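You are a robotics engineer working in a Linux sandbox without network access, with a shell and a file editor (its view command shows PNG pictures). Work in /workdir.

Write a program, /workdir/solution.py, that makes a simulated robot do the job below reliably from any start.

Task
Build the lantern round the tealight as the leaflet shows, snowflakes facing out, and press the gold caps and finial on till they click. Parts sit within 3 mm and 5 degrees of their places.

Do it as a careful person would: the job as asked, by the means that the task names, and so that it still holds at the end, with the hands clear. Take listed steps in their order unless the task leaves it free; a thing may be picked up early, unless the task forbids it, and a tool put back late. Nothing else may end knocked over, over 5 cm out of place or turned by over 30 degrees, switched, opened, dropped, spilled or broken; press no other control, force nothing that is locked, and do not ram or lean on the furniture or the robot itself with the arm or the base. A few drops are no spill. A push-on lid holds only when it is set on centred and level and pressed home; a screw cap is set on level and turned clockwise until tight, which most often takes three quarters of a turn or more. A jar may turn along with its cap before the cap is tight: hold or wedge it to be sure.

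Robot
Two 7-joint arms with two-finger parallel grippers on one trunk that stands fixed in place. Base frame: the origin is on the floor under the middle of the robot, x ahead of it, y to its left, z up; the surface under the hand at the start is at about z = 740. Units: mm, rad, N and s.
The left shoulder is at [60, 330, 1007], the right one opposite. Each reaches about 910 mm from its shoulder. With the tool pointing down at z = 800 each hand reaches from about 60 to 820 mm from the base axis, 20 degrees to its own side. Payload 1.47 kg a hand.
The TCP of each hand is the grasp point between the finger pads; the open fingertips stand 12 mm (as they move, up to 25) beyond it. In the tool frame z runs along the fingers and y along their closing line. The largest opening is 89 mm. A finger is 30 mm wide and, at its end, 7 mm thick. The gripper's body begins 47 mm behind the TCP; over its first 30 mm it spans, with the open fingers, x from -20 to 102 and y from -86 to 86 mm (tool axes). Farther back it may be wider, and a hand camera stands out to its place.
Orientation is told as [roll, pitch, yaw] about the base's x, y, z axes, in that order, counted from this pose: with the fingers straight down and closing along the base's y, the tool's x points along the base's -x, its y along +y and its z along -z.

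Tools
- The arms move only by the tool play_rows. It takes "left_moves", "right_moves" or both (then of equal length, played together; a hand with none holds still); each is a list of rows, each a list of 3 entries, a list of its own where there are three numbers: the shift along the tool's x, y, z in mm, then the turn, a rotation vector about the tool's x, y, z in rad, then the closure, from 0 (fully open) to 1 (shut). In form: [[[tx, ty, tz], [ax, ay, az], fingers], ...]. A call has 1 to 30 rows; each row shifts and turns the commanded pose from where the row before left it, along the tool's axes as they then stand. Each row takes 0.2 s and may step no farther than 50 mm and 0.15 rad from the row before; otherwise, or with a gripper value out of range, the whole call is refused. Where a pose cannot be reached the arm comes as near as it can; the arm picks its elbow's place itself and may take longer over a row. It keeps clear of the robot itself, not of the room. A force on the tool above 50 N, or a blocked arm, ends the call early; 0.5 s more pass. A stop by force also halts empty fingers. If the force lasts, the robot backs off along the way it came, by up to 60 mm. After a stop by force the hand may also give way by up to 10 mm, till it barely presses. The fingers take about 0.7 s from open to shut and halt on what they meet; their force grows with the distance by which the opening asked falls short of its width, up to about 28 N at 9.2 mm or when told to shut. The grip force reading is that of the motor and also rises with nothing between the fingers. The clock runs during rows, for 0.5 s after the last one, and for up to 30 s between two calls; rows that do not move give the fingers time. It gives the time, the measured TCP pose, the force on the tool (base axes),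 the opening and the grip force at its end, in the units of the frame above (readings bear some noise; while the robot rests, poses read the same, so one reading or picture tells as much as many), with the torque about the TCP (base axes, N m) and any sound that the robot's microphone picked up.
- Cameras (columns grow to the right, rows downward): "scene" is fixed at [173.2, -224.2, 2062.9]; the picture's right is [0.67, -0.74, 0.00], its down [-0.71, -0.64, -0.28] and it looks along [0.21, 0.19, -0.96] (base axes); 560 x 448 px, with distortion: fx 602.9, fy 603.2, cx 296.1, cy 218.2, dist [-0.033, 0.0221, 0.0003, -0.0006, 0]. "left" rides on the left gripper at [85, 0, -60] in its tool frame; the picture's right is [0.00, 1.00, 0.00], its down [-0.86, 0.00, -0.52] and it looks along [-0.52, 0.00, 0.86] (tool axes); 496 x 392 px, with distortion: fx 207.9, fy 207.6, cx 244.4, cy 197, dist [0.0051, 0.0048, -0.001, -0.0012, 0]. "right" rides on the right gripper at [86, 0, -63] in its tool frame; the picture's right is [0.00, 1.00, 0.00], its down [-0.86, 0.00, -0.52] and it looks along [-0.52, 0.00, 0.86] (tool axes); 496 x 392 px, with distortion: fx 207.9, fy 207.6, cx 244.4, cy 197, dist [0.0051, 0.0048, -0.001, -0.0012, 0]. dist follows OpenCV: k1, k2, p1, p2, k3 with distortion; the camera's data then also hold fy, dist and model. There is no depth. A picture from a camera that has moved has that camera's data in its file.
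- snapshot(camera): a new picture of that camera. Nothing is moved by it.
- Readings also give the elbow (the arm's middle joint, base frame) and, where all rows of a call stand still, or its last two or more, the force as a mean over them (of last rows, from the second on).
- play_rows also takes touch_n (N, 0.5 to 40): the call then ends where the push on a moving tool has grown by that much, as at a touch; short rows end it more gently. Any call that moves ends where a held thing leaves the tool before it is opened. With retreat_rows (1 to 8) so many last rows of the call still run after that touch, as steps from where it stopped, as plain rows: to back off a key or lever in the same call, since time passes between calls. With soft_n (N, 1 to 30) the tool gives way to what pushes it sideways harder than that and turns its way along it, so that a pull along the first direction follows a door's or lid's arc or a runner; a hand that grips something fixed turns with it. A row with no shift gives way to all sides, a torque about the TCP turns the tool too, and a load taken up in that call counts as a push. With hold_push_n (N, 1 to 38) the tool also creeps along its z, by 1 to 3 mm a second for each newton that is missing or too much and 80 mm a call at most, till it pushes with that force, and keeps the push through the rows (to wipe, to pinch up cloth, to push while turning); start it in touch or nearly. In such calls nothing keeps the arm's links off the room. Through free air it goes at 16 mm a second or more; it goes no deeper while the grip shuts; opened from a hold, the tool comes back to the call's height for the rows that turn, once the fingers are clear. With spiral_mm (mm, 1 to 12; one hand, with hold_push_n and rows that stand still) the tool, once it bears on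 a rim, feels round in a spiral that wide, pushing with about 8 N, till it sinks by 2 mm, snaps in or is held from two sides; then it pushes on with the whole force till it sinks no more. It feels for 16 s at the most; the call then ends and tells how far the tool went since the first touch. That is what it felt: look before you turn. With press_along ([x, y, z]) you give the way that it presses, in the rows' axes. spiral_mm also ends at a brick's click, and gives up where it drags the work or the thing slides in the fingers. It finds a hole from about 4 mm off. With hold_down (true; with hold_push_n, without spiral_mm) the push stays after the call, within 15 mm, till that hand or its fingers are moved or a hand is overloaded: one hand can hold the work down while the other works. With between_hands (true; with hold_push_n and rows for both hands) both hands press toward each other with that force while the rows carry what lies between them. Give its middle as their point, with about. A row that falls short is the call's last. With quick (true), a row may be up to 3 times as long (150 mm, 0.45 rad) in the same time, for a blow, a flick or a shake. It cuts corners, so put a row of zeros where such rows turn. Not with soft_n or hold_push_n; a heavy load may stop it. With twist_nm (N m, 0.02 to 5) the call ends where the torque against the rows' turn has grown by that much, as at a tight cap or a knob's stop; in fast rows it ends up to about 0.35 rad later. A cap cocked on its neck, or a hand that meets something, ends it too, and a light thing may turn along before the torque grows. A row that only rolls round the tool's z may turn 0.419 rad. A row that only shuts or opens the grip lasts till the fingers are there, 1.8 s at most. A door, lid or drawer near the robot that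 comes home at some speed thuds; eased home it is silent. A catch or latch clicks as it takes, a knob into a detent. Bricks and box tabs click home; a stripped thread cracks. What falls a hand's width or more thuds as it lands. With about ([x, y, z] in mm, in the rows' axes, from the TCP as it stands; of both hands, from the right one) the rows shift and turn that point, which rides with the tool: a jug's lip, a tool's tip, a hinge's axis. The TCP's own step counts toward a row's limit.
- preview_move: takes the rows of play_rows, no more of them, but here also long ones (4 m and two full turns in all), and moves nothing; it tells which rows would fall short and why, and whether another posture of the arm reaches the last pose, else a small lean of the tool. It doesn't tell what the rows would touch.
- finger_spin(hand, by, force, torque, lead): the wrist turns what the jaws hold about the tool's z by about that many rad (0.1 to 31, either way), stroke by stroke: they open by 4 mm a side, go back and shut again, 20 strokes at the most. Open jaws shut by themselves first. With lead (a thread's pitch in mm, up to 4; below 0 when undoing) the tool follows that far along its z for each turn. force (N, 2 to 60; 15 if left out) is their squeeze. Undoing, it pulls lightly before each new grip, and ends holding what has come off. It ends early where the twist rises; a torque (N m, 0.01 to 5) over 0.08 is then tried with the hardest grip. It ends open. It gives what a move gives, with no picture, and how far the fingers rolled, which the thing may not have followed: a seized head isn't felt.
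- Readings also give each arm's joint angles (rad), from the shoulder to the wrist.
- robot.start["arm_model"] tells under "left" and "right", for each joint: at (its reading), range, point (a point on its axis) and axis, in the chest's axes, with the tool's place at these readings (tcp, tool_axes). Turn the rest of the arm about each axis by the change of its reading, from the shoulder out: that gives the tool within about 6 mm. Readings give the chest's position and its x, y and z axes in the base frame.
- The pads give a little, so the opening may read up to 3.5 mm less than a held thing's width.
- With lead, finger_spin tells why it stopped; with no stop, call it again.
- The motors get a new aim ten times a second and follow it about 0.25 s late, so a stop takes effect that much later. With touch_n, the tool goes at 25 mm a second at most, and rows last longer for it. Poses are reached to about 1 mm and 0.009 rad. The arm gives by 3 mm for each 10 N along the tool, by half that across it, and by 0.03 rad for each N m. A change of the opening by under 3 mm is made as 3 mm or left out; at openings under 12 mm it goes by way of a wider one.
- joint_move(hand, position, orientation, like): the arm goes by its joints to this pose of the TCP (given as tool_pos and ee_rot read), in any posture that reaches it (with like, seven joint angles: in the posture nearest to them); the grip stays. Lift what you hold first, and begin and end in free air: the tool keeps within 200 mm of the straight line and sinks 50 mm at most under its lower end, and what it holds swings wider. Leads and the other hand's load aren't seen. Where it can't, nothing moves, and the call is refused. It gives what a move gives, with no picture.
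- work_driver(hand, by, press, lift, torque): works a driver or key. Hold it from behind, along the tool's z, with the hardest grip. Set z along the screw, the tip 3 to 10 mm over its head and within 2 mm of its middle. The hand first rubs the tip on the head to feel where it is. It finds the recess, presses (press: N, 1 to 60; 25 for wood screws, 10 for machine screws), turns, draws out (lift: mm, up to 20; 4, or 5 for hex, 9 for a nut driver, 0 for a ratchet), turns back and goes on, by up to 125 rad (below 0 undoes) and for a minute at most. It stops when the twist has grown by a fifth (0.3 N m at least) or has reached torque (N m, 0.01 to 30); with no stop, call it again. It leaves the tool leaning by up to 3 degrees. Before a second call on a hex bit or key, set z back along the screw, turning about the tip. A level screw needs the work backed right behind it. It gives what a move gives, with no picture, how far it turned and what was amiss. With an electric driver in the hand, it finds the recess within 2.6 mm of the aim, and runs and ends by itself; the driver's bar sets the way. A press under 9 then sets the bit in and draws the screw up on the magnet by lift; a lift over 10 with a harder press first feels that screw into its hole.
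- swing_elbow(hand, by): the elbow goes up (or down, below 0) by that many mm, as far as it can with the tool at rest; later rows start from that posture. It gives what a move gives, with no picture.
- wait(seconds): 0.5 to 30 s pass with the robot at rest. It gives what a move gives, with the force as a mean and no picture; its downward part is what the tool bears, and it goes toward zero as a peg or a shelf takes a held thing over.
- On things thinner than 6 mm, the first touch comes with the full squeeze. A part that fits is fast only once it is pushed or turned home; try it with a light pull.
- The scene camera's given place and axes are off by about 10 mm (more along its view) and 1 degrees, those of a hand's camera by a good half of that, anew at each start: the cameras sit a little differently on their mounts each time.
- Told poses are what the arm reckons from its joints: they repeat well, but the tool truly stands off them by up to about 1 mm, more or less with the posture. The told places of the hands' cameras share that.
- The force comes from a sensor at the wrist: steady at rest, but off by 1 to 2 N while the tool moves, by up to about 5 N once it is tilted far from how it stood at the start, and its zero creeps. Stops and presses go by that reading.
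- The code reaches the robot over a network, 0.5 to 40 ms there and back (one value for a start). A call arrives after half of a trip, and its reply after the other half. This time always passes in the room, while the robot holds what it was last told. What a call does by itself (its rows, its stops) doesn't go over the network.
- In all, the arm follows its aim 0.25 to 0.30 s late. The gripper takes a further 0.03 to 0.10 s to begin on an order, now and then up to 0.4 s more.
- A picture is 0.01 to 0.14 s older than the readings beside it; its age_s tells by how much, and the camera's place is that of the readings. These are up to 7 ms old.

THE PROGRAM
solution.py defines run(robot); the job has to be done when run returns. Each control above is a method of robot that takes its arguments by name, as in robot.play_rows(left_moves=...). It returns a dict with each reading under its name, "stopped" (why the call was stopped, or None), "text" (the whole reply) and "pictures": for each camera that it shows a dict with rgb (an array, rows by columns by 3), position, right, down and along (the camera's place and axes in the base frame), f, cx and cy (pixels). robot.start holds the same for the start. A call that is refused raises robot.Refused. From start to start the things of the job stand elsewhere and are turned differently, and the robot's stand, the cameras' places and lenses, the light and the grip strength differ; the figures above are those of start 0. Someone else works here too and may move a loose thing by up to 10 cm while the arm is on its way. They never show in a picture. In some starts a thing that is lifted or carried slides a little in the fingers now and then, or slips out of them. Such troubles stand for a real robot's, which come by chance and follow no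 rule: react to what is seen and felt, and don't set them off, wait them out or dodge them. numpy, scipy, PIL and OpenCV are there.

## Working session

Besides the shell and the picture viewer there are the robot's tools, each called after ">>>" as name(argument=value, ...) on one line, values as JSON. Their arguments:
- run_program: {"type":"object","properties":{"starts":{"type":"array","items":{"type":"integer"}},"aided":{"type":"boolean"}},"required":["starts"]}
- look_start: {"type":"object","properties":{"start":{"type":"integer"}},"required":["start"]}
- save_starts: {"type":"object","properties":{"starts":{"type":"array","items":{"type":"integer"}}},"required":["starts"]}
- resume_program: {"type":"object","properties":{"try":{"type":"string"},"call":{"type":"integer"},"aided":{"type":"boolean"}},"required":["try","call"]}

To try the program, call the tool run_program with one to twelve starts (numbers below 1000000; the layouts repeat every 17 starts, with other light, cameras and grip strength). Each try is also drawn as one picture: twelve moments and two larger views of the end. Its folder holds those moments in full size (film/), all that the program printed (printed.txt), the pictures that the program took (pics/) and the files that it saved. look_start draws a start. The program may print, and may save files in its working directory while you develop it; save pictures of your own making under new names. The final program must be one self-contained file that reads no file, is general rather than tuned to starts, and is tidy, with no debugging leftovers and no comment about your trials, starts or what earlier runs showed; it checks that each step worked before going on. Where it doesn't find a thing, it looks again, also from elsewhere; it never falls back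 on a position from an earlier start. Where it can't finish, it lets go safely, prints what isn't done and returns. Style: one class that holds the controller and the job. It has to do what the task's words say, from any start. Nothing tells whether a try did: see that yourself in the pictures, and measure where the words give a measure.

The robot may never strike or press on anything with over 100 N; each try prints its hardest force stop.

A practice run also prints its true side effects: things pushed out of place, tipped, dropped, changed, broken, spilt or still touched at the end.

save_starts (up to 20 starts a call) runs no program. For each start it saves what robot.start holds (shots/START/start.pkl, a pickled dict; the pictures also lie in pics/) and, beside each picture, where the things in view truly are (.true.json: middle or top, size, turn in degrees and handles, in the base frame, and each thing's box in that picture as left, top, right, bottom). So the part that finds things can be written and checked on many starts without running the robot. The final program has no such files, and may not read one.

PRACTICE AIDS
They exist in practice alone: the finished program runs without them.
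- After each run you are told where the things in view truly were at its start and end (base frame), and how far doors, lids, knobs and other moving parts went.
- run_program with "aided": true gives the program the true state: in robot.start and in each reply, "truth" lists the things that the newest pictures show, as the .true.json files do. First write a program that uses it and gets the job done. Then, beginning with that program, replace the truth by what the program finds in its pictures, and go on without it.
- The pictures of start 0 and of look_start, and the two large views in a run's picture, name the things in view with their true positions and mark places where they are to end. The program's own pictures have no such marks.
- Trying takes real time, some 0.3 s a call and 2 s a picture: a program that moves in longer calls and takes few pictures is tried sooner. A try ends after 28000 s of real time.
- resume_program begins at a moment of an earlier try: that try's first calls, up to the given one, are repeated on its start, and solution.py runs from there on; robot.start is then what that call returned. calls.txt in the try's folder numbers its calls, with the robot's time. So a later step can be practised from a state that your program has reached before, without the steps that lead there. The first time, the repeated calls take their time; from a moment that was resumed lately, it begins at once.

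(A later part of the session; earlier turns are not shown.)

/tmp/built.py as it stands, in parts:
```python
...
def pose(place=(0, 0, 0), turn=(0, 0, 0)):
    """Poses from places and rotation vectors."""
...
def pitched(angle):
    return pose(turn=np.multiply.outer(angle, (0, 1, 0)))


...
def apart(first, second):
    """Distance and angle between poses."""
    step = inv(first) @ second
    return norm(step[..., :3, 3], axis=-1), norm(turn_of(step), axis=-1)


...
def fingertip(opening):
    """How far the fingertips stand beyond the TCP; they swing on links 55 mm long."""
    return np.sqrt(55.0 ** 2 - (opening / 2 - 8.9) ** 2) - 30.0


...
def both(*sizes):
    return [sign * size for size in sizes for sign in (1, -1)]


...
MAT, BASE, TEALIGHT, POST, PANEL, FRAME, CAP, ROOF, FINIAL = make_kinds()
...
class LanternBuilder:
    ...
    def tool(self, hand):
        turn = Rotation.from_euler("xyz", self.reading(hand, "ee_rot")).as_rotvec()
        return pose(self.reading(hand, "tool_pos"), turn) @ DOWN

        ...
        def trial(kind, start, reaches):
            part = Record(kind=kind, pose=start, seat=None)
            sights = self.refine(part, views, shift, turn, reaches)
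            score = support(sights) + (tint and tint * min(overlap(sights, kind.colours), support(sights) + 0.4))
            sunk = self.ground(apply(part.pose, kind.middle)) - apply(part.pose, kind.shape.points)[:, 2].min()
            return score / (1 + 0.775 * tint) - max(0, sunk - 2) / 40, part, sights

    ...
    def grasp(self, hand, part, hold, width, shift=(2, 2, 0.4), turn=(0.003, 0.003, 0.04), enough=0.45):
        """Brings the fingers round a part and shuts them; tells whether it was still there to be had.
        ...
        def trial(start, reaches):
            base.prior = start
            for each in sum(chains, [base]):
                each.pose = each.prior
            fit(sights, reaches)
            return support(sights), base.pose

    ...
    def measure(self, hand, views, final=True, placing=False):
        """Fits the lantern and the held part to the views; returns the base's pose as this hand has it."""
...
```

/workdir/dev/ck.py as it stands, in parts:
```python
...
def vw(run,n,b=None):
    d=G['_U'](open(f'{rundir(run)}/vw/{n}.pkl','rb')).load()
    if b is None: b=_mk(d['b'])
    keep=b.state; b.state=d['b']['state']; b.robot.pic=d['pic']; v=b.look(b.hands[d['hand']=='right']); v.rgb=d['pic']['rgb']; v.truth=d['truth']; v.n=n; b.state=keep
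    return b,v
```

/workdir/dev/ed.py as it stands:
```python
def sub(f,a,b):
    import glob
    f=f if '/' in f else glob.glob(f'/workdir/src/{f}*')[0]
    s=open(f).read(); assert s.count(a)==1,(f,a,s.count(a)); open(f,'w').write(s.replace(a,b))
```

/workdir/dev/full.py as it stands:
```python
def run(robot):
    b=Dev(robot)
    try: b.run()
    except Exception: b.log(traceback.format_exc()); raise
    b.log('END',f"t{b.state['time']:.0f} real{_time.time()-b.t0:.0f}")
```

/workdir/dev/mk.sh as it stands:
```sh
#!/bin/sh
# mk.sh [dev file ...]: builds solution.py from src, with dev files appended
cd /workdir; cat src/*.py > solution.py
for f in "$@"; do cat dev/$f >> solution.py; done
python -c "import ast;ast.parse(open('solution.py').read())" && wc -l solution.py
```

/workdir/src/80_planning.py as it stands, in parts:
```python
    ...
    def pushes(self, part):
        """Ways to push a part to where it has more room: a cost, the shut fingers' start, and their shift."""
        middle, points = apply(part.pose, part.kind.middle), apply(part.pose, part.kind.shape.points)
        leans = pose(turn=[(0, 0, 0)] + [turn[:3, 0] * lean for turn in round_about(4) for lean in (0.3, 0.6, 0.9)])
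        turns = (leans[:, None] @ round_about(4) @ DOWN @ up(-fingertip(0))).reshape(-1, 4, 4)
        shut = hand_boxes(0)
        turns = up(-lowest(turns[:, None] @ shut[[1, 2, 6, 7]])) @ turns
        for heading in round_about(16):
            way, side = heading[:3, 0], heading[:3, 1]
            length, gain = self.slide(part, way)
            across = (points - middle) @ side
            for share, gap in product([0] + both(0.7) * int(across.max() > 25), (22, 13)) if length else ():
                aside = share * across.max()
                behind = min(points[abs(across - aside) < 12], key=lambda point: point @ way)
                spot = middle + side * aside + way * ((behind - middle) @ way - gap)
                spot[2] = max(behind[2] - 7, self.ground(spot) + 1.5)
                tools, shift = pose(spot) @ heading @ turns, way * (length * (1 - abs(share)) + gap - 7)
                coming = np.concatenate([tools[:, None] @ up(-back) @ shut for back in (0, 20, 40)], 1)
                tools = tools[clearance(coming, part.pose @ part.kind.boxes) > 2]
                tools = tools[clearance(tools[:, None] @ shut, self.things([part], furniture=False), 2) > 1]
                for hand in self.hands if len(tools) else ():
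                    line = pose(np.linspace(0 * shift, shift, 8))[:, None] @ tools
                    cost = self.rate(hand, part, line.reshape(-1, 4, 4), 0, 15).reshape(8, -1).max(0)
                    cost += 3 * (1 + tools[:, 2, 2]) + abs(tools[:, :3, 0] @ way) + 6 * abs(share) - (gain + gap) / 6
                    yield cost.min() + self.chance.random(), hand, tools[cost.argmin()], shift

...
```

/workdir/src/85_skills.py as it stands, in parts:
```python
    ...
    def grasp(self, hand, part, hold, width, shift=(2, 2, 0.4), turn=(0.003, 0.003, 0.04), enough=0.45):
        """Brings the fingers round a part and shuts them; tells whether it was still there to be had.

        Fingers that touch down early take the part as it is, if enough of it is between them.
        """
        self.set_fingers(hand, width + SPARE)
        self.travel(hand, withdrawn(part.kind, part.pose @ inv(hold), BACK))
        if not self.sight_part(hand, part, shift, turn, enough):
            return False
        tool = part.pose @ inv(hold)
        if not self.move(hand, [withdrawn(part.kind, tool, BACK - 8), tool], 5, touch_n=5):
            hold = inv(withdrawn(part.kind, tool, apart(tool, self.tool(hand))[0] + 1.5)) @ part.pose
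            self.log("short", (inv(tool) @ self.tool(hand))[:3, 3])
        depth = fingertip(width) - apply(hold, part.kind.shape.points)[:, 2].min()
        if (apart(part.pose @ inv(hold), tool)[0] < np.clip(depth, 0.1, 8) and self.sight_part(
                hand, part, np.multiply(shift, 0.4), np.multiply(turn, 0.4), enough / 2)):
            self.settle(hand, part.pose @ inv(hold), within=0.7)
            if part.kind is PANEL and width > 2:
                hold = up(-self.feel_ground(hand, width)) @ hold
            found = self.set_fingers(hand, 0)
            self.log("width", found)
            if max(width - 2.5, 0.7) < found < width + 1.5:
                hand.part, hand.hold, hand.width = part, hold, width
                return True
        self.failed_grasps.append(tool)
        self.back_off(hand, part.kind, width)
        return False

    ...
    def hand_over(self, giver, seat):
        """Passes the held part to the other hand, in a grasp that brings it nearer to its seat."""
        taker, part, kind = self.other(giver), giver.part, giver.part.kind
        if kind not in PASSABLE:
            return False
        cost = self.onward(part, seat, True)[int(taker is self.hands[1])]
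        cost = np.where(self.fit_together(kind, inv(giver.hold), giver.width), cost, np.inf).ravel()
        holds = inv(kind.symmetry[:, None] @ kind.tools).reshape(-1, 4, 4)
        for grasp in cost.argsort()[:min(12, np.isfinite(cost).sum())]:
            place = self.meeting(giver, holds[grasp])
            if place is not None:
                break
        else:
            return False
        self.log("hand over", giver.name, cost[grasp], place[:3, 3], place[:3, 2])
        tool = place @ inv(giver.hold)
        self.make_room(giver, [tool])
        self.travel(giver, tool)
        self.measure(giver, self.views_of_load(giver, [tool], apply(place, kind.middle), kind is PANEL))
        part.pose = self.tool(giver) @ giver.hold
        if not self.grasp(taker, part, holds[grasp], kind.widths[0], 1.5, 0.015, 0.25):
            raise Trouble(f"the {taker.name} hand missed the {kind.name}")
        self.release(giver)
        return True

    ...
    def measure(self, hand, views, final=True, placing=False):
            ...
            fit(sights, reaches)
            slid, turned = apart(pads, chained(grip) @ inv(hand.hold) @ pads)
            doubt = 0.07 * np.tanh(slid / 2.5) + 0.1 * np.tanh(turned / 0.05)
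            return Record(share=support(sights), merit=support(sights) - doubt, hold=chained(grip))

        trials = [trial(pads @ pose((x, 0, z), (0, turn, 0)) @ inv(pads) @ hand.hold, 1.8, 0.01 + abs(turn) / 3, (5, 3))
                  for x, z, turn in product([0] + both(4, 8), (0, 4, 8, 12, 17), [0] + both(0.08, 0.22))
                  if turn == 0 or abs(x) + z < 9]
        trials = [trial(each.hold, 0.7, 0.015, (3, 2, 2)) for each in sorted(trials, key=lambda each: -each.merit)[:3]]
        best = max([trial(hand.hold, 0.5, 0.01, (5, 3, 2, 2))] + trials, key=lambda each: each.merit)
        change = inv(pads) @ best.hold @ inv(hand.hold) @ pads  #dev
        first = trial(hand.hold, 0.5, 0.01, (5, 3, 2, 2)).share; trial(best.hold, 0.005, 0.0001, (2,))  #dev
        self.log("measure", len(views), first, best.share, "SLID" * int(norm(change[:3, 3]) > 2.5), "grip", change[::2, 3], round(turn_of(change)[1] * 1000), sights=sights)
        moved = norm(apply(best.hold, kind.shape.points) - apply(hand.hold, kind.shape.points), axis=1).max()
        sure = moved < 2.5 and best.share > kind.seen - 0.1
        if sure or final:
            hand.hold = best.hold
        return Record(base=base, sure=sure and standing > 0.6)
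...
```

>>> run_program(starts=[69,70,71,77,79,81])

```text
start 69: the program ran to its end; ended at 770 s after 394 calls; force stops 0; side effects: none; picture: runs/037_start69/film.png
truly, at the start (base frame, mm): battery tealight middle [545.0, -97.0, 765.0], turned 72.0 degrees; grooved post middle [555.0, 130.0, 798.0], turned -90.0 degrees; snowflake panel middle [689.0, 105.0, 798.0], turned -90.0 degrees; grooved post middle [555.0, 75.0, 798.0], turned -90.0 degrees; snowflake panel middle [689.0, -10.0, 798.0], turned -90.0 degrees; grooved post middle [555.0, 20.0, 798.0], turned -90.0 degrees; snowflake panel middle [779.0, 105.0, 798.0], turned -90.0 degrees; grooved post middle [555.0, -35.0, 798.0], turned -90.0 degrees; snowflake panel middle [779.0, -10.0, 798.0], turned -90.0 degrees; crown frame middle [755.0, -330.0, 759.0], turned -90.0 degrees; lantern roof middle [755.0, -460.0, 774.0], turned -90.0 degrees; corner cap middle [689.0, -493.0, 756.0], turned 81.0 degrees; corner cap middle [605.0, -477.0, 756.0], turned -43.0 degrees; corner cap middle [550.0, -346.0, 756.0], turned 66.0 degrees; corner cap middle [545.0, -455.0, 756.0], turned -90.0 degrees; pointed finial middle [648.0, -254.0, 758.0], turned 160.0 degrees
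truly, at the end (base frame, mm): grooved post middle [733.0, -142.0, 815.0], turned 171.0 degrees; snowflake panel middle [687.0, -134.0, 815.0], turned 171.0 degrees; grooved post middle [719.0, -233.0, 815.0], turned -99.0 degrees; snowflake panel middle [726.0, -188.0, 815.0], turned 81.0 degrees; grooved post middle [643.0, -128.0, 815.0], turned -97.0 degrees; snowflake panel middle [673.0, -226.0, 815.0], turned 171.0 degrees; grooved post middle [628.0, -219.0, 815.0], turned -97.0 degrees; snowflake panel middle [776.0, -9.0, 798.0], turned -90.0 degrees; crown frame middle [754.0, -329.0, 759.0], turned -90.0 degrees; lantern roof middle [755.0, -459.0, 774.0], turned -90.0 degrees; corner cap middle [689.0, -492.0, 756.0], turned 81.0 degrees; corner cap middle [605.0, -477.0, 756.0], turned -43.0 degrees; corner cap middle [549.0, -346.0, 756.0], turned 66.0 degrees; corner cap middle [545.0, -455.0, 756.0], turned -90.0 degrees
Not finished: the panel was not where it had been seen. Not in place: panel.

start 70: the program ran to its end; ended at 801 s after 420 calls; force stops 0; side effects: none; picture: runs/037_start70/film.png
truly, at the start (base frame, mm): battery tealight middle [489.0, 15.0, 765.0], turned 104.0 degrees; grooved post middle [405.0, 180.0, 798.0], turned -90.0 degrees; snowflake panel middle [539.0, 155.0, 798.0], turned -90.0 degrees; grooved post middle [405.0, 125.0, 798.0], turned -90.0 degrees; snowflake panel middle [539.0, 40.0, 798.0], turned -90.0 degrees; grooved post middle [405.0, 70.0, 798.0], turned -90.0 degrees; snowflake panel middle [629.0, 155.0, 798.0], turned -90.0 degrees; grooved post middle [405.0, 15.0, 798.0], turned -90.0 degrees; snowflake panel middle [629.0, 40.0, 798.0], turned -90.0 degrees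; crown frame middle [605.0, -280.0, 759.0], turned -90.0 degrees; lantern roof middle [605.0, -410.0, 774.0], turned -90.0 degrees; corner cap middle [334.0, 51.0, 748.0], turned -92.0 degrees; corner cap middle [461.0, -342.0, 756.0], turned 28.0 degrees; corner cap middle [355.0, -448.0, 756.0], turned -59.0 degrees; corner cap middle [395.0, -405.0, 756.0], turned -90.0 degrees; pointed finial middle [721.0, -345.0, 749.0], turned 26.0 degrees
truly, at the end (base frame, mm): battery tealight middle [561.0, -120.0, 782.0], turned 104.0 degrees; grooved post middle [515.0, -74.0, 815.0], turned -90.0 degrees; snowflake panel middle [607.0, -121.0, 815.0], turned 90.0 degrees; grooved post middle [607.0, -166.0, 815.0], turned -90.0 degrees; snowflake panel middle [514.0, -121.0, 815.0], turned -90.0 degrees; grooved post middle [514.0, -166.0, 815.0], turned 0.0 degrees; snowflake panel middle [561.0, -74.0, 815.0], turned 180.0 degrees; grooved post middle [607.0, -74.0, 815.0], turned -90.0 degrees; snowflake panel middle [561.0, -167.0, 815.0], turned 0.0 degrees; crown frame middle [605.0, -280.0, 759.0], turned -90.0 degrees; corner cap middle [334.0, 51.0, 748.0], turned -92.0 degrees; corner cap middle [461.0, -342.0, 756.0], turned 28.0 degrees; corner cap middle [355.0, -448.0, 756.0], turned -59.0 degrees; corner cap middle [395.0, -405.0, 756.0], turned -90.0 degrees
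The lantern is built.

start 71: the program ran to its end; ended at 868 s after 419 calls; force stops 0; side effects: none; picture: runs/037_start71/film.png
truly, at the start (base frame, mm): battery tealight middle [358.0, -98.0, 765.0], turned -105.0 degrees; grooved post middle [355.0, 180.0, 798.0], turned -90.0 degrees; snowflake panel middle [489.0, 155.0, 798.0], turned -90.0 degrees; grooved post middle [355.0, 125.0, 798.0], turned -90.0 degrees; snowflake panel middle [489.0, 40.0, 798.0], turned -90.0 degrees; grooved post middle [355.0, 70.0, 798.0], turned -90.0 degrees; snowflake panel middle [579.0, 155.0, 798.0], turned -90.0 degrees; grooved post middle [355.0, 15.0, 798.0], turned -90.0 degrees; snowflake panel middle [579.0, 40.0, 798.0], turned -90.0 degrees; crown frame middle [538.0, -285.0, 759.0], turned -174.0 degrees; lantern roof middle [555.0, -410.0, 774.0], turned -90.0 degrees; corner cap middle [320.0, 21.0, 756.0], turned 150.0 degrees; corner cap middle [427.0, -270.0, 756.0], turned -11.0 degrees; corner cap middle [319.0, -334.0, 756.0], turned 103.0 degrees; corner cap middle [345.0, -405.0, 756.0], turned -90.0 degrees; pointed finial middle [601.0, -49.0, 758.0], turned -165.0 degrees
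truly, at the end (base frame, mm): battery tealight middle [479.0, -128.0, 782.0], turned -61.0 degrees; grooved post middle [521.0, -178.0, 815.0], turned -93.0 degrees; snowflake panel middle [525.0, -132.0, 815.0], turned 86.0 degrees; grooved post middle [430.0, -170.0, 815.0], turned -95.0 degrees; snowflake panel middle [340.0, -64.0, 749.0], turned 54.0 degrees; grooved post middle [438.0, -78.0, 815.0], turned -94.0 degrees; snowflake panel middle [581.0, 155.0, 798.0], turned -90.0 degrees; grooved post middle [529.0, -87.0, 815.0], turned -96.0 degrees; snowflake panel middle [580.0, 41.0, 798.0], turned -89.0 degrees; crown frame middle [538.0, -285.0, 759.0], turned -174.0 degrees; lantern roof middle [555.0, -410.0, 774.0], turned -90.0 degrees; corner cap middle [320.0, 21.0, 756.0], turned 150.0 degrees; corner cap middle [427.0, -270.0, 756.0], turned -11.0 degrees; corner cap middle [319.0, -334.0, 756.0], turned 103.0 degrees; corner cap middle [345.0, -405.0, 756.0], turned -90.0 degrees; pointed finial middle [602.0, -51.0, 758.0], turned -75.0 degrees
Not finished: the left hand missed the panel. Not in place: panel, panel, panel.

start 77: the program ran to its end; ended at 988 s after 492 calls; force stops 0; side effects: none; picture: runs/037_start77/film.png
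truly, at the start (base frame, mm): battery tealight middle [649.0, 32.0, 765.0], turned -152.0 degrees; grooved post middle [555.0, 180.0, 798.0], turned -90.0 degrees; snowflake panel middle [689.0, 155.0, 798.0], turned -90.0 degrees; grooved post middle [555.0, 125.0, 798.0], turned -90.0 degrees; snowflake panel middle [689.0, 40.0, 798.0], turned -90.0 degrees; grooved post middle [555.0, 70.0, 798.0], turned -90.0 degrees; snowflake panel middle [779.0, 155.0, 798.0], turned -90.0 degrees; grooved post middle [555.0, 15.0, 798.0], turned -90.0 degrees; snowflake panel middle [779.0, 40.0, 798.0], turned -90.0 degrees; crown frame middle [755.0, -280.0, 759.0], turned -90.0 degrees; lantern roof middle [755.0, -410.0, 774.0], turned -90.0 degrees; corner cap middle [519.0, -301.0, 756.0], turned 90.0 degrees; corner cap middle [509.0, -402.0, 756.0], turned 173.0 degrees; corner cap middle [810.0, -134.0, 756.0], turned 85.0 degrees; corner cap middle [545.0, -405.0, 756.0], turned -90.0 degrees; pointed finial middle [644.0, -264.0, 758.0], turned 54.0 degrees
truly, at the end (base frame, mm): battery tealight middle [676.0, -125.0, 782.0], turned -158.0 degrees; grooved post middle [727.0, -84.0, 815.0], turned -95.0 degrees; snowflake panel middle [723.0, -130.0, 815.0], turned 84.0 degrees; grooved post middle [718.0, -175.0, 815.0], turned -98.0 degrees; snowflake panel middle [681.0, -79.0, 815.0], turned 174.0 degrees; grooved post middle [636.0, -75.0, 815.0], turned 85.0 degrees; snowflake panel middle [672.0, -170.0, 815.0], turned -6.0 degrees; grooved post middle [626.0, -166.0, 815.0], turned 173.0 degrees; snowflake panel middle [631.0, -120.0, 815.0], turned -96.0 degrees; crown frame middle [754.0, -278.0, 759.0], turned -90.0 degrees; lantern roof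 middle [755.0, -408.0, 774.0], turned -90.0 degrees; corner cap middle [518.0, -301.0, 756.0], turned 91.0 degrees; corner cap middle [509.0, -402.0, 756.0], turned 173.0 degrees; corner cap middle [808.0, -132.0, 756.0], turned 85.0 degrees; corner cap middle [545.0, -405.0, 756.0], turned -90.0 degrees; pointed finial middle [646.0, -265.0, 758.0], turned -34.0 degrees
The lantern is built.

start 79: the program ran to its end; ended at 737 s after 321 calls; force stops 0; side effects: none; picture: runs/037_start79/film.png
truly, at the start (base frame, mm): battery tealight middle [544.0, 13.0, 765.0], turned 139.0 degrees; grooved post middle [555.0, 230.0, 798.0], turned -90.0 degrees; snowflake panel middle [689.0, 205.0, 798.0], turned -90.0 degrees; grooved post middle [555.0, 175.0, 798.0], turned -90.0 degrees; snowflake panel middle [689.0, 90.0, 798.0], turned -90.0 degrees; grooved post middle [555.0, 120.0, 798.0], turned -90.0 degrees; snowflake panel middle [779.0, 205.0, 798.0], turned -90.0 degrees; grooved post middle [555.0, 65.0, 798.0], turned -90.0 degrees; snowflake panel middle [779.0, 90.0, 798.0], turned -90.0 degrees; crown frame middle [755.0, -230.0, 759.0], turned -90.0 degrees; lantern roof middle [755.0, -360.0, 774.0], turned -90.0 degrees; corner cap middle [617.0, -316.0, 756.0], turned -89.0 degrees; corner cap middle [481.0, -179.0, 748.0], turned -112.0 degrees; corner cap middle [595.0, -210.0, 756.0], turned -180.0 degrees; corner cap middle [545.0, -355.0, 756.0], turned -90.0 degrees; pointed finial middle [561.0, -444.0, 749.0], turned 169.0 degrees
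truly, at the end (base frame, mm): battery tealight middle [674.0, -74.0, 782.0], turned -152.0 degrees; grooved post middle [633.0, -24.0, 815.0], turned -89.0 degrees; snowflake panel middle [689.0, 205.0, 798.0], turned -90.0 degrees; grooved post middle [724.0, -32.0, 815.0], turned -95.0 degrees; snowflake panel middle [689.0, 90.0, 798.0], turned -90.0 degrees; grooved post middle [789.0, -6.0, 757.0], turned 71.0 degrees; snowflake panel middle [779.0, 205.0, 798.0], turned -90.0 degrees; grooved post middle [718.0, -124.0, 815.0], turned -94.0 degrees; snowflake panel middle [779.0, 90.0, 798.0], turned -90.0 degrees; crown frame middle [755.0, -230.0, 759.0], turned -90.0 degrees; lantern roof middle [755.0, -360.0, 774.0], turned -90.0 degrees; corner cap middle [617.0, -316.0, 756.0], turned -89.0 degrees; corner cap middle [481.0, -179.0, 748.0], turned -112.0 degrees; corner cap middle [595.0, -210.0, 756.0], turned -180.0 degrees; corner cap middle [545.0, -355.0, 756.0], turned -90.0 degrees; pointed finial middle [561.0, -444.0, 749.0], turned 169.0 degrees
Not finished: a post cannot be taken hold of where it is seen. Not in place: post, panel, panel, panel, panel.

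start 81: the program ran to its end; ended at 915 s after 456 calls; force stops 0; side effects: none; picture: runs/037_start81/film.png
truly, at the start (base frame, mm): battery tealight middle [493.0, -51.0, 765.0], turned -176.0 degrees; grooved post middle [505.0, 180.0, 798.0], turned -90.0 degrees; snowflake panel middle [639.0, 155.0, 798.0], turned -90.0 degrees; grooved post middle [505.0, 125.0, 798.0], turned -90.0 degrees; snowflake panel middle [639.0, 40.0, 798.0], turned -90.0 degrees; grooved post middle [505.0, 70.0, 798.0], turned -90.0 degrees; snowflake panel middle [729.0, 155.0, 798.0], turned -90.0 degrees; grooved post middle [505.0, 15.0, 798.0], turned -90.0 degrees; snowflake panel middle [729.0, 40.0, 798.0], turned -90.0 degrees; crown frame middle [705.0, -280.0, 759.0], turned -90.0 degrees; lantern roof middle [705.0, -410.0, 774.0], turned -90.0 degrees; corner cap middle [465.0, -452.0, 756.0], turned -151.0 degrees; corner cap middle [505.0, -357.0, 756.0], turned 46.0 degrees; corner cap middle [614.0, -339.0, 756.0], turned 11.0 degrees; corner cap middle [495.0, -405.0, 756.0], turned -90.0 degrees; pointed finial middle [463.0, -296.0, 758.0], turned -178.0 degrees
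truly, at the end (base frame, mm): battery tealight middle [661.0, -120.0, 782.0], turned 155.0 degrees; grooved post middle [614.0, -166.0, 815.0], turned -91.0 degrees; snowflake panel middle [660.0, -166.0, 815.0], turned 0.0 degrees; grooved post middle [614.0, -75.0, 815.0], turned -90.0 degrees; snowflake panel middle [707.0, -120.0, 815.0], turned 90.0 degrees; grooved post middle [706.0, -74.0, 815.0], turned -178.0 degrees; snowflake panel middle [661.0, -75.0, 815.0], turned -180.0 degrees; grooved post middle [707.0, -166.0, 815.0], turned -89.0 degrees; snowflake panel middle [614.0, -120.0, 815.0], turned -89.0 degrees; crown frame middle [705.0, -280.0, 759.0], turned -90.0 degrees; lantern roof middle [705.0, -410.0, 774.0], turned -90.0 degrees; corner cap middle [465.0, -452.0, 756.0], turned -151.0 degrees; corner cap middle [505.0, -357.0, 756.0], turned 46.0 degrees; corner cap middle [614.0, -339.0, 756.0], turned 11.0 degrees; corner cap middle [495.0, -405.0, 756.0], turned -90.0 degrees; pointed finial middle [463.0, -294.0, 758.0], turned 93.0 degrees
The lantern is built.
```

```bash
cd /workdir/runs; for s in 69 71 79; do echo "== $s"; grep -v "identify\|at seat\|lantern\|found\|green\|twist\|square" 037_start$s/log.txt | cut -c1-120 | tail -n 62; done
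```

```text
== 69
203 choice panel right 2.33 [689.6  -9.6 748.9] z [ 0. -0. -1.] 
206 sight panel right 0.84 75 0.88
208 sight panel right 0.85 97 0.22
210 width 2.10
213 DROPPED panel [669.7 -64.8 941.9]
215 TROUBLE the panel slipped out of the fingers
231 choice panel right 12.19 [ 588.5 -155.4  787.1] z [ 0.6  0.7 -0.4] detour
234 sight panel right 0.82 107 0.29
236 sight panel right 0.81 103 0.80
238 width 2.10
244 measure 2 0.84 0.84 SLID grip [ 2.  -1.9] 4
250 entered [ 0.1 -0.3 -8.1] [ 0.   0.  -0.3]
252 seated 0.71 [-0.2 -0.3  0.3] [ 0.6 -0.5]
254 == CK panel t483 real575
254 choice panel right 3.79 [688.9 106.5 748.4] z [ 0.   0.4 -0.9] 
258 sight panel right 0.95 78 2.05
260 sight panel right 0.55 91 0.26
261 width 2.10
266 measure 2 0.81 0.84  grip [-0.6 -0.5] 5
269 entered [ 0.5  0.1 -7.6] [ 0.  -0.5 -0.4]
271 seated 0.00 [-0.2 -0.8  2.6] [-0.8  1.2]
273 == CK panel t532 real656
273 choice panel left 14.10 [779.1 106.2 748.4] z [ 0.1 -0.6 -0.8] detour
276 sight panel left 0.72 78 1.52
278 sight panel left 0.58 69 0.27
279 width 2.30
280 hand over left 0.23 [ 660.1  -47.2 1011.2] [ 0.   0.8 -0.7]
286 measure 2 0.92 0.92  grip [-0.1  0.1] -5
289 sight panel right 0.97 111 0.96
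291 sight panel right 0.79 101 0.54
292 width 2.10
299 measure 2 0.75 0.79  grip [-0.3 -0.8] 7
303 entered [-0.2 -0.5 -6.2] [ 0.3 -0.3 -0.2]
305 seated -0.13 [ 0.1 -0.4  0.3] [-0.9 -0.2]
307 == CK panel t601 real767
307 choice panel right 8.63 [780.1  -8.7 748.3] z [ 0.1  0.6 -0.8] detour
311 sight panel right 0.88 77 1.86
313 sight panel right 0.88 68 0.21
315 width 3.90
317 TROUBLE the panel was not where it had been seen
325 choice panel left 10.23 [778.4  -9.3 748.2] z [ 0.1 -0.6 -0.8] detour
329 sight panel left 0.63 74 0.95
331 sight panel left 0.95 69 0.23
334 width 3.90
336 TROUBLE the panel was not where it had been seen
346 choice panel left 10.21 [776.2  -9.1 747.9] z [ 0.1 -0.6 -0.8] detour
350 sight panel left 0.54 96 2.38
352 sight panel left 0.41 76 0.78
354 width 4.40
356 TROUBLE the panel was not where it had been seen
366 choice panel right 13.55 [775.4  -8.9 747.8] z [ 0.1  0.4 -0.9] detour
369 sight panel right 0.58 77 0.97
371 sight panel right 0.57 90 2.50
373 width 3.60
375 TROUBLE the panel was not where it had been seen
383 choice panel left 15.75 [777.9  -8.7 748.2] z [ 0.1 -0.6 -0.8] detour
387 sight panel left 0.57 78 0.75
389 sight panel left 0.86 31 0.31
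391 width 4.40
393 TROUBLE the panel was not where it had been seen
393 GAVE UP the panel was not where it had been seen
394 END t770 real938
== 71
233 choice post right 0.62 [385.9  99.3 747.9] z [-0.  0. -1.] 
236 sight post right 0.93 158 0.39
238 sight post right 0.93 154 0.13
243 width 18.00
246 measure 1 0.72 0.93 SLID grip [0.  6.6] -3
252 measure 2 0.82 0.95 SLID grip [-0.1  6.7] -1
259 entered [ 0.8  0.5 -6.2] [-0.5  0.1 -0.3]
261 seated 1.40 [-0.4  0.1  0.2] [0.4 0.3]
263 == CK post t491 real585
270 choice panel right 0.91 [488.6  40.2 748. ] z [ 0. -0. -1.] 
273 sight panel right 0.82 97 0.45
275 sight panel right 0.70 96 0.38
276 width 2.10
279 DROPPED panel [510.7   1.9 894.1]
281 TROUBLE the panel slipped out of the fingers
299 choice panel left 1.00 [488.2 154.9 748. ] z [ 0. -0. -1.] 
303 sight panel left 0.81 97 0.38
305 sight panel left 0.56 96 0.04
306 width 2.10
314 measure 2 0.84 0.84  grip [ 0.3 -0. ] 6
321 entered [ 0.2 -0.2 -6.7] [ 0.2 -0.4 -0.2]
323 seated 0.33 [-0.5 -0.5  0. ] [ 0.1 -0.1]
325 == CK panel t641 real784
325 choice panel right 23.06 [507.5  16.5 753.5] z [ 0.3 -0.5 -0.8] detour
330 sight panel right 0.93 70 0.17
332 sight panel right 0.92 72 0.23
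334 felt 2.56
335 width 80.10
336 hand over right 0.61 [459.9 129.4 924. ] [ 0.  -1.  -0.1]
341 measure 2 0.36 0.46  grip [-1.8 -1.4] 44
346 sight panel left 0.30 102 0.34
348 sight panel left 0.30 101 0.45
349 width 0.00
351 TROUBLE the left hand missed the panel
351 hand over right 0.53 [459.9 129.2 925.1] [ 0.  -1.  -0.1]
356 measure 2 0.35 0.43  grip [ 0.8 -1.8] -3
360 sight panel left 0.30 100 0.38
362 sight panel left 0.31 97 0.22
365 width 0.00
367 TROUBLE the left hand missed the panel
367 hand over right 0.53 [459.9 129.2 925. ] [ 0.  -1.  -0.1]
372 measure 2 0.38 0.38  grip [ 0.2 -0.4] 0
376 sight panel left 0.35 95 1.91
378 sight panel left 0.36 95 1.77
380 width 0.00
382 TROUBLE the left hand missed the panel
382 hand over right 0.53 [459.9 129.2 925. ] [ 0.  -1.  -0.1]
387 measure 2 0.44 0.44  grip [ 0.2 -0.5] 3
391 sight panel left 0.39 98 1.61
393 sight panel left 0.25 99 0.26
394 width 0.00
396 TROUBLE the left hand missed the panel
396 hand over right 0.53 [459.9 129.2 925.1] [ 0.  -1.  -0.1]
401 measure 2 0.43 0.43  grip [ 0.  -0.2] 0
405 sight panel left 0.34 98 1.50
407 sight panel left 0.27 98 0.33
409 width 0.00
411 TROUBLE the left hand missed the panel
411 GAVE UP the left hand missed the panel
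413 measure 1 0.45 0.49  grip [-0.2  0.3] 2
415 set down [340.  -80.3 759.4] [0.1 0.2 1. ] -3.52
419 END t868 real1116
== 79
51 base [709.6 -69.8 748.4] 14 0.91
81 == CK stock t159 real178
84 sight base right 0.81 147 0.71
86 sight base right 0.78 120 0.15
87 width 5.10
96 choice tealight right 2.44 [542.3  13.6 747.8] z [ 0. -0. -1.] 
99 sight tealight right 0.89 77 1.27
101 sight tealight right 0.90 77 0.69
103 width 37.10
106 measure 1 0.68 0.71  grip [ 0.7 -0.1] -5
113 entered [ 0.  -0.2 -1.8] [-0.3 -0.5 -0.3]
116 entered [-1.5 -0.1 -4.7] [-0.1 -0.3  0.1]
117 seated 0.49 [-0.1 -0.4  0.7] [-0.8  0.4]
119 == CK tealight t229 real257
125 choice post right 1.14 [554.3 119.9 748.5] z [-0.   0.3 -1. ] 
128 sight post right 0.79 164 0.56
130 sight post right 0.91 158 0.21
131 width 17.90
134 DROPPED post [725.1 -31.  958.5]
136 TROUBLE the post slipped out of the fingers
152 choice post right 1.03 [554.7 174.4 748.3] z [ 0.3  0.  -1. ] 
155 sight post right 0.84 163 0.88
157 sight post right 0.89 157 0.12
158 width 17.90
161 measure 1 0.83 0.83  grip [-0.3 -0.2] 4
164 entered [ 0.2 -0.2 -7.1] [ 0.2 -0.2 -0.5]
166 seated 0.82 [ 0.2 -0.4  0.4] [-0.2 -0.5]
168 == CK post t337 real407
168 choice post right 0.78 [554.8  65.  748.6] z [ 0.3 -0.  -1. ] 
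171 sight post right 0.87 165 0.64
173 sight post right 0.91 157 0.21
174 width 17.90
177 DROPPED post [554.8  66.  978.6]
179 TROUBLE the post slipped out of the fingers
188 choice post right 1.43 [554.5  64.7 748.1] z [ 0.3 -0.  -1. ] 
193 sight post right 0.82 163 1.00
195 sight post right 0.88 157 0.38
196 width 17.90
199 measure 1 0.78 0.78  grip [-0.1 -0.1] 5
206 entered [ 0.7 -0.4 -6.1] [ 0.7 -0.1 -0.2]
208 seated 0.84 [ 0.9 -1.1  1.4] [-0.6 -1. ]
210 == CK post t419 real526
210 choice post right 1.08 [554.7 229.3 748.2] z [ 0.   0.3 -1. ] 
213 sight post right 0.84 166 0.73
215 sight post right 0.93 158 0.16
216 width 17.90
219 DROPPED post [632.8 -23.9 993.3]
221 TROUBLE the post slipped out of the fingers
230 == CK post t454 real566
230 TROUBLE a post cannot be taken hold of where it is seen
247 nudge right 2.98 [788.3  -5.9 756.9] [3.4 8.3 0. ] [ 0.2  0.5 -0.8]
252 TROUBLE a post cannot be taken hold of where it is seen
271 nudge right 3.01 [788.4  -5.7 757.2] [3.4 8.3 0. ] [ 0.2  0.5 -0.8]
276 TROUBLE a post cannot be taken hold of where it is seen
294 nudge right 3.31 [788.4  -6.1 757. ] [3.4 8.3 0. ] [ 0.2  0.5 -0.8]
299 TROUBLE a post cannot be taken hold of where it is seen
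320 TROUBLE a post cannot be taken hold of where it is seen
320 GAVE UP a post cannot be taken hold of where it is seen
321 END t737 real909
```

```bash
cd /workdir/dev; ls ../runs/037_start71/ov | tr '\n' ' ' | cut -c1-50; ls ../runs/037_start71/ov | grep -E "33[0-9]|34[0-9]"; cat ov.py | head -20; sed -n 330,342p ../runs/037_start71/trace.txt | cut -c1-170
```

```text
0058_1.png 0061_2.png 0063_3.png 0065_10.png 0065_
0330_310.png
0332_311.png
0340_312.png
0341_313.png
0346_314.png
0348_315.png
0405_330.png
0407_331.png
0413_332.png
import sys,glob,cv2,numpy as np
d=(glob.glob(f'/workdir/runs/{sys.argv[1]}') or sorted(glob.glob(f'/workdir/runs/{sys.argv[1]}*')))[-1]; a,b=int(sys.argv[2]),int(sys.argv[3]); cols=int(sys.argv[4]) if len(sys.argv)>4 else 4
ims=[cv2.imread(f) for f in sorted(glob.glob(d+'/ov/*.png')) if a<=int(f.split('/')[-1][:4])<=b]
cols=min(cols,len(ims))
while len(ims)%cols: ims.append(ims[0]*0)
cv2.imwrite('/workdir/pics/a.png',np.vstack([np.hstack(ims[i:i+cols]) for i in range(0,len(ims),cols)])); print(len(ims))
330 snap right
331 t657.0 play_rows right 11 {'touch_n': 5} [520.2, 7.6, 775.6] F[-0.4, -0.3, -0.1] w88.8  
332 snap right
333 t659.7 play_rows right 11 {'touch_n': 3} [522.2, 5.1, 772.0] F[-1.2, -0.9, 1.3] w88.8 stopped in row 10 (right hand): the force on the tool changed by as much as was 
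334 t660.4 play_rows right 1 {} [521.5, 6.1, 773.8] F[-0.6, -0.3, 0.0] w88.8  
335 t662.1 play_rows right 2 {} [521.5, 6.8, 774.5] F[-1.4, 1.1, 2.1] w80.1  
336 t663.5 play_rows right 4 {} [521.6, 5.6, 803.6] F[0.8, 0.5, -0.8] w80.1  
337 t670.5 play_rows right 30 {} [440.5, 60.4, 920.1] F[0.0, 0.5, -0.6] w80.1  
338 t672.3 play_rows right 6 {} [460.2, 46.5, 931.5] F[-0.2, 0.5, -1.0] w80.1  
339 t677.8 play_rows left 24 {} [358.2, 84.7, 1027.8] F[0.3, 0.6, -0.8] w15.9  
340 snap right
341 snap left
342 t679.4 play_rows left 2 {} [358.2, 84.6, 1028.0] F[0.1, 0.8, -0.7] w15.9  
```

```bash
cd /workdir/dev; python ov.py 037_start71 330 348 3
```

```text
6
```

View /workdir/pics/a.png

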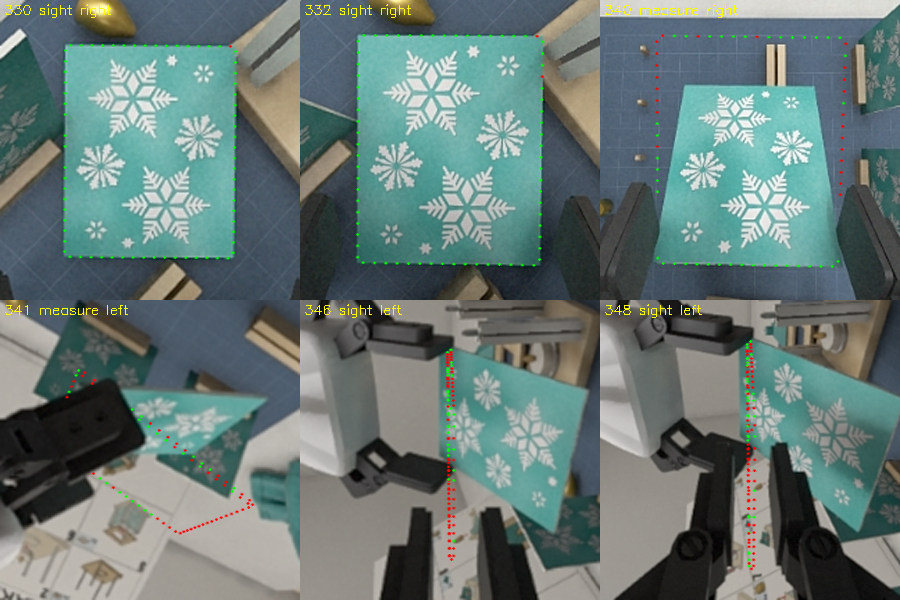

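```bash
cd /workdir/dev; cat ck.py; cat > e.py <<'EOF'
from ed import sub
sub('85','''        trials = [trial(each.hold, 0.7, 0.015, (3, 2, 2)) for each in sorted(trials, key=lambda each: -each.merit)[:3]]
''','''        if kind in (POST, PANEL) and max(each.share for each in trials) < kind.seen + 0.1:
            pivots = pose([(x, 0, fingertip(hand.width) - 3) for x in [0] + both(12)])
            trials += [trial(pivot @ turn @ inv(pivot) @ hand.hold, 3, 0.1, (9, 5, 3))
                       for pivot, turn in product(pivots, pitched(both(0.4, 0.6, 0.8, 1.0, 1.25, 1.5)))]
        trials = [trial(each.hold, 0.7, 0.015, (3, 2, 2)) for each in sorted(trials, key=lambda each: -each.merit)[:3]]
''')
sub('85','''        part.pose = self.tool(giver) @ giver.hold
        if not self.grasp(taker''','''        part.pose = self.tool(giver) @ giver.hold
        if apart(place, part.pose)[1] > 0.2:
            return True
        if not self.grasp(taker''')
sub('85','''        """Passes the held part to the other hand, in a grasp that brings it nearer to its seat."""
''','''        """Passes the held part to the other hand, in a grasp that brings it nearer to its seat.

        A part that is seen to have swung in the fingers stays with the giver, to be planned for anew.
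        """
''')
sub('85','''found < width + 1.5:''','''found < width + (3.2 if part.kind is PANEL else 1.5):''')
sub('80','''way * (length * (1 - abs(share)) + gap - 7)''','''way * (max(12, length * (1 - abs(share))) + gap - 7)''')
EOF
python e.py; sh mk.sh devlib.py full.py
```

```text
from data import *
import data
load('devlib.py','truth.py'); globals().update({k:v for k,v in G.items() if not k.startswith('__')})
class NoRobot:
    n=0
    def snapshot(s,camera): return {'pictures':{camera:s.pic}}
def _mk(d):
    b=LanternBuilder.__new__(LanternBuilder); b.__dict__.update(d); b.robot=NoRobot(); b.log=lambda *a,**k:print(*a); return b
def rundir(run): return (glob.glob(f'/workdir/runs/{run}') or sorted(glob.glob(f'/workdir/runs/{run}*')))[-1]
def ck(run,n): return _mk(G['_U'](open(f'{rundir(run)}/ck/{n}.pkl','rb')).load())
def vw(run,n,b=None):
    d=G['_U'](open(f'{rundir(run)}/vw/{n}.pkl','rb')).load()
    if b is None: b=_mk(d['b'])
    keep=b.state; b.state=d['b']['state']; b.robot.pic=d['pic']; v=b.look(b.hands[d['hand']=='right']); v.rgb=d['pic']['rgb']; v.truth=d['truth']; v.n=n; b.state=keep
    return b,v
2239 solution.py
```

```bash
cd /workdir/dev; cat > dbg3.py <<'EOF'
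from ck import *
import time
b,v2=vw('037_start71',341); _,v1=vw('037_start71',340,b)
h=b.hands[1]; t=time.time(); H=h.hold.copy(); b.measure(h,[v1,v2]); print(apart(H,h.hold),time.time()-t)
EOF
python dbg3.py
```

```text
measure 2 0.36496350364963503 0.8187919463087249 SLID grip [5.9 7.3] -627
(np.float64(54.304447058012435), np.float64(0.6274587699883679)) 0.9985318183898926
```

```bash
cd /workdir; echo "/workdir/runs/037_start71/ck/325.pkl" > dev/resume.txt; printf 'del STEPS[3:]\n' > dev/d3.py; sh dev/mk.sh devlib.py full.py d3.py
```

```text
2240 solution.py
```

>>> resume_program(try="037_start71", call=325)

```text
start 71: the program ran to its end; ended at 891 s after 123 calls; force stops 0; side effects: none; picture: runs/038_start71/film.png
truly, at the start (base frame, mm): battery tealight middle [358.0, -98.0, 765.0], turned -105.0 degrees; grooved post middle [355.0, 180.0, 798.0], turned -90.0 degrees; snowflake panel middle [489.0, 155.0, 798.0], turned -90.0 degrees; grooved post middle [355.0, 125.0, 798.0], turned -90.0 degrees; snowflake panel middle [489.0, 40.0, 798.0], turned -90.0 degrees; grooved post middle [355.0, 70.0, 798.0], turned -90.0 degrees; snowflake panel middle [579.0, 155.0, 798.0], turned -90.0 degrees; grooved post middle [355.0, 15.0, 798.0], turned -90.0 degrees; snowflake panel middle [579.0, 40.0, 798.0], turned -90.0 degrees; crown frame middle [538.0, -285.0, 759.0], turned -174.0 degrees; lantern roof middle [555.0, -410.0, 774.0], turned -90.0 degrees; corner cap middle [320.0, 21.0, 756.0], turned 150.0 degrees; corner cap middle [427.0, -270.0, 756.0], turned -11.0 degrees; corner cap middle [319.0, -334.0, 756.0], turned 103.0 degrees; corner cap middle [345.0, -405.0, 756.0], turned -90.0 degrees; pointed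 finial middle [601.0, -49.0, 758.0], turned -165.0 degrees
truly, at the end (base frame, mm): battery tealight middle [477.0, -124.0, 782.0], turned -59.0 degrees; grooved post middle [522.0, -171.0, 815.0], turned -90.0 degrees; snowflake panel middle [523.0, -126.0, 815.0], turned 88.0 degrees; grooved post middle [431.0, -168.0, 815.0], turned -93.0 degrees; snowflake panel middle [480.0, -78.0, 815.0], turned 178.0 degrees; grooved post middle [434.0, -77.0, 815.0], turned -91.0 degrees; snowflake panel middle [433.0, -122.0, 815.0], turned -92.0 degrees; grooved post middle [525.0, -79.0, 815.0], turned -92.0 degrees; snowflake panel middle [478.0, -170.0, 815.0], turned -2.0 degrees; crown frame middle [538.0, -285.0, 759.0], turned -174.0 degrees; lantern roof middle [555.0, -410.0, 774.0], turned -90.0 degrees; corner cap middle [320.0, 21.0, 756.0], turned 150.0 degrees; corner cap middle [427.0, -270.0, 756.0], turned -11.0 degrees; corner cap middle [319.0, -334.0, 756.0], turned 103.0 degrees; corner cap middle [345.0, -405.0, 756.0], turned -90.0 degrees; pointed finial middle [602.0, -51.0, 758.0], turned -75.0 degrees
The lantern is built.
```

```bash
cd /workdir; grep -v "identify\|at seat\|lantern\|found\|green\|twist\|square" runs/038_start71/log.txt | cut -c1-120 | head -n 50;  echo "/workdir/runs/037_start69/ck/307.pkl" > dev/resume.txt
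```

```text
325 == CK panel t641 real0
325 choice panel right 23.06 [507.5  16.5 753.5] z [ 0.3 -0.5 -0.8] detour
330 sight panel right 0.95 70 0.36
332 sight panel right 0.93 71 0.20
334 felt 2.20
335 width 80.10
336 hand over right 0.61 [459.9 129.4 924. ] [ 0.  -1.  -0.1]
341 measure 2 0.41 0.82 SLID grip [6.8 7.8] -630
341 hand over right 0.70 [459.9 128.8 968.3] [ 0.  -1.   0.2]
346 measure 2 0.91 0.92  grip [ 0.1 -0.2] -3
351 sight panel left 0.73 109 0.93
353 sight panel left 0.79 108 0.82
355 width 2.10
364 measure 2 0.81 0.82  grip [-0.6 -0.3] 3
367 entered [-0.1  0.1 -7. ] [-0.4 -0.2 -0.7]
369 seated 0.07 [-0.5 -0.3  0.1] [ 0.2 -0.4]
371 == CK panel t754 real163
371 choice panel left 0.40 [578.8  40.4 747.6] z [ 0. -0. -1.] 
374 sight panel left 0.95 75 1.48
376 sight panel left 0.83 97 0.16
378 width 2.10
384 measure 2 0.83 0.83  grip [-0.9 -0.2] -7
387 entered [-0.  -0.6 -6.4] [-0.3 -0.3 -0.3]
389 seated 0.21 [-0.4 -0.5  0. ] [ 0.4 -0.8]
391 == CK panel t794 real227
391 choice panel left 0.71 [578.9 154.9 747.7] z [ 0. -0. -1.] 
394 sight panel left 0.92 75 1.36
396 sight panel left 0.82 97 0.44
397 width 2.10
404 measure 2 0.86 0.86  grip [-0.3 -0.9] 6
411 entered [ 0.2 -0.5 -6.5] [-0.5 -0.6 -0.4]
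413 seated 1.61 [ 0.  -0.4  0.5] [0.1 0.1]
415 == CK panel t841 real297
438 sight post right 0.68 126 0.31
440 sight post right 0.84 134 0.25
441 width 18.00
442 turned -1.49 [-0.4  0.7 -0.1]
448 END t891 real344
```

>>> resume_program(try="037_start69", call=307)

```text
start 69: the program ran to its end; ended at 699 s after 31 calls; force stops 0; side effects: lantern base on the floor; lantern light on the floor; lantern post0 on the floor; lantern panel0 on the floor; lantern cap0 on the floor; lantern post1 on the floor; picture: runs/039_start69/film.png
truly, at the start (base frame, mm): battery tealight middle [545.0, -97.0, 765.0], turned 72.0 degrees; grooved post middle [555.0, 130.0, 798.0], turned -90.0 degrees; snowflake panel middle [689.0, 105.0, 798.0], turned -90.0 degrees; grooved post middle [555.0, 75.0, 798.0], turned -90.0 degrees; snowflake panel middle [689.0, -10.0, 798.0], turned -90.0 degrees; grooved post middle [555.0, 20.0, 798.0], turned -90.0 degrees; snowflake panel middle [779.0, 105.0, 798.0], turned -90.0 degrees; grooved post middle [555.0, -35.0, 798.0], turned -90.0 degrees; snowflake panel middle [779.0, -10.0, 798.0], turned -90.0 degrees; crown frame middle [755.0, -330.0, 759.0], turned -90.0 degrees; lantern roof middle [755.0, -460.0, 774.0], turned -90.0 degrees; corner cap middle [689.0, -493.0, 756.0], turned 81.0 degrees; corner cap middle [605.0, -477.0, 756.0], turned -43.0 degrees; corner cap middle [550.0, -346.0, 756.0], turned 66.0 degrees; corner cap middle [545.0, -455.0, 756.0], turned -90.0 degrees; pointed finial middle [648.0, -254.0, 758.0], turned 160.0 degrees
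truly, at the end (base frame, mm): battery tealight middle [145.0, -369.0, 17.0], turned 76.0 degrees; grooved post middle [386.0, 40.0, 67.0], turned 9.0 degrees; snowflake panel middle [431.0, 47.0, 67.0], turned 9.0 degrees; grooved post middle [38.0, -299.0, 9.0], turned -133.0 degrees; snowflake panel middle [135.0, -182.0, 47.0], turned 6.0 degrees; snowflake panel middle [245.0, -145.0, 1.0], turned -42.0 degrees; snowflake panel middle [602.0, -154.0, 760.0], turned -108.0 degrees; crown frame middle [59.0, -498.0, 3.0], turned -79.0 degrees; lantern roof middle [-181.0, -698.0, 20.0], turned -128.0 degrees; corner cap middle [180.0, -473.0, 8.0], turned 44.0 degrees; corner cap middle [176.0, -450.0, 8.0], turned 63.0 degrees; pointed finial middle [223.0, 48.0, 56.0], turned 7.0 degrees
Not finished: the lantern is not where it stood. Not in place: .
```

```bash
cd /workdir; grep -v "identify\|at seat\|lantern\|found\|green" runs/039_start69/log.txt | cut -c1-120 | head -n 50
```

```text
307 == CK panel t601 real0
307 == CK panel t601 real0
307 == CK panel t601 real0
307 choice panel right 8.63 [780.1  -8.7 748.3] z [ 0.1  0.6 -0.8] detour
311 sight panel right 0.89 77 1.75
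313 sight panel right 0.84 69 0.15
314 width 3.90
319 measure 2 0.46 0.97 SLID grip [13.1  6.9] 726
326 entered [ 0.8  0.3 -6.8] [ 0.1 -0.1 -0.4]
328 seated -2.73 [ 0.3 -0.3 -0.5] [0.2 0.9]
330 == CK panel t663 real114
338 END t699 real169
```

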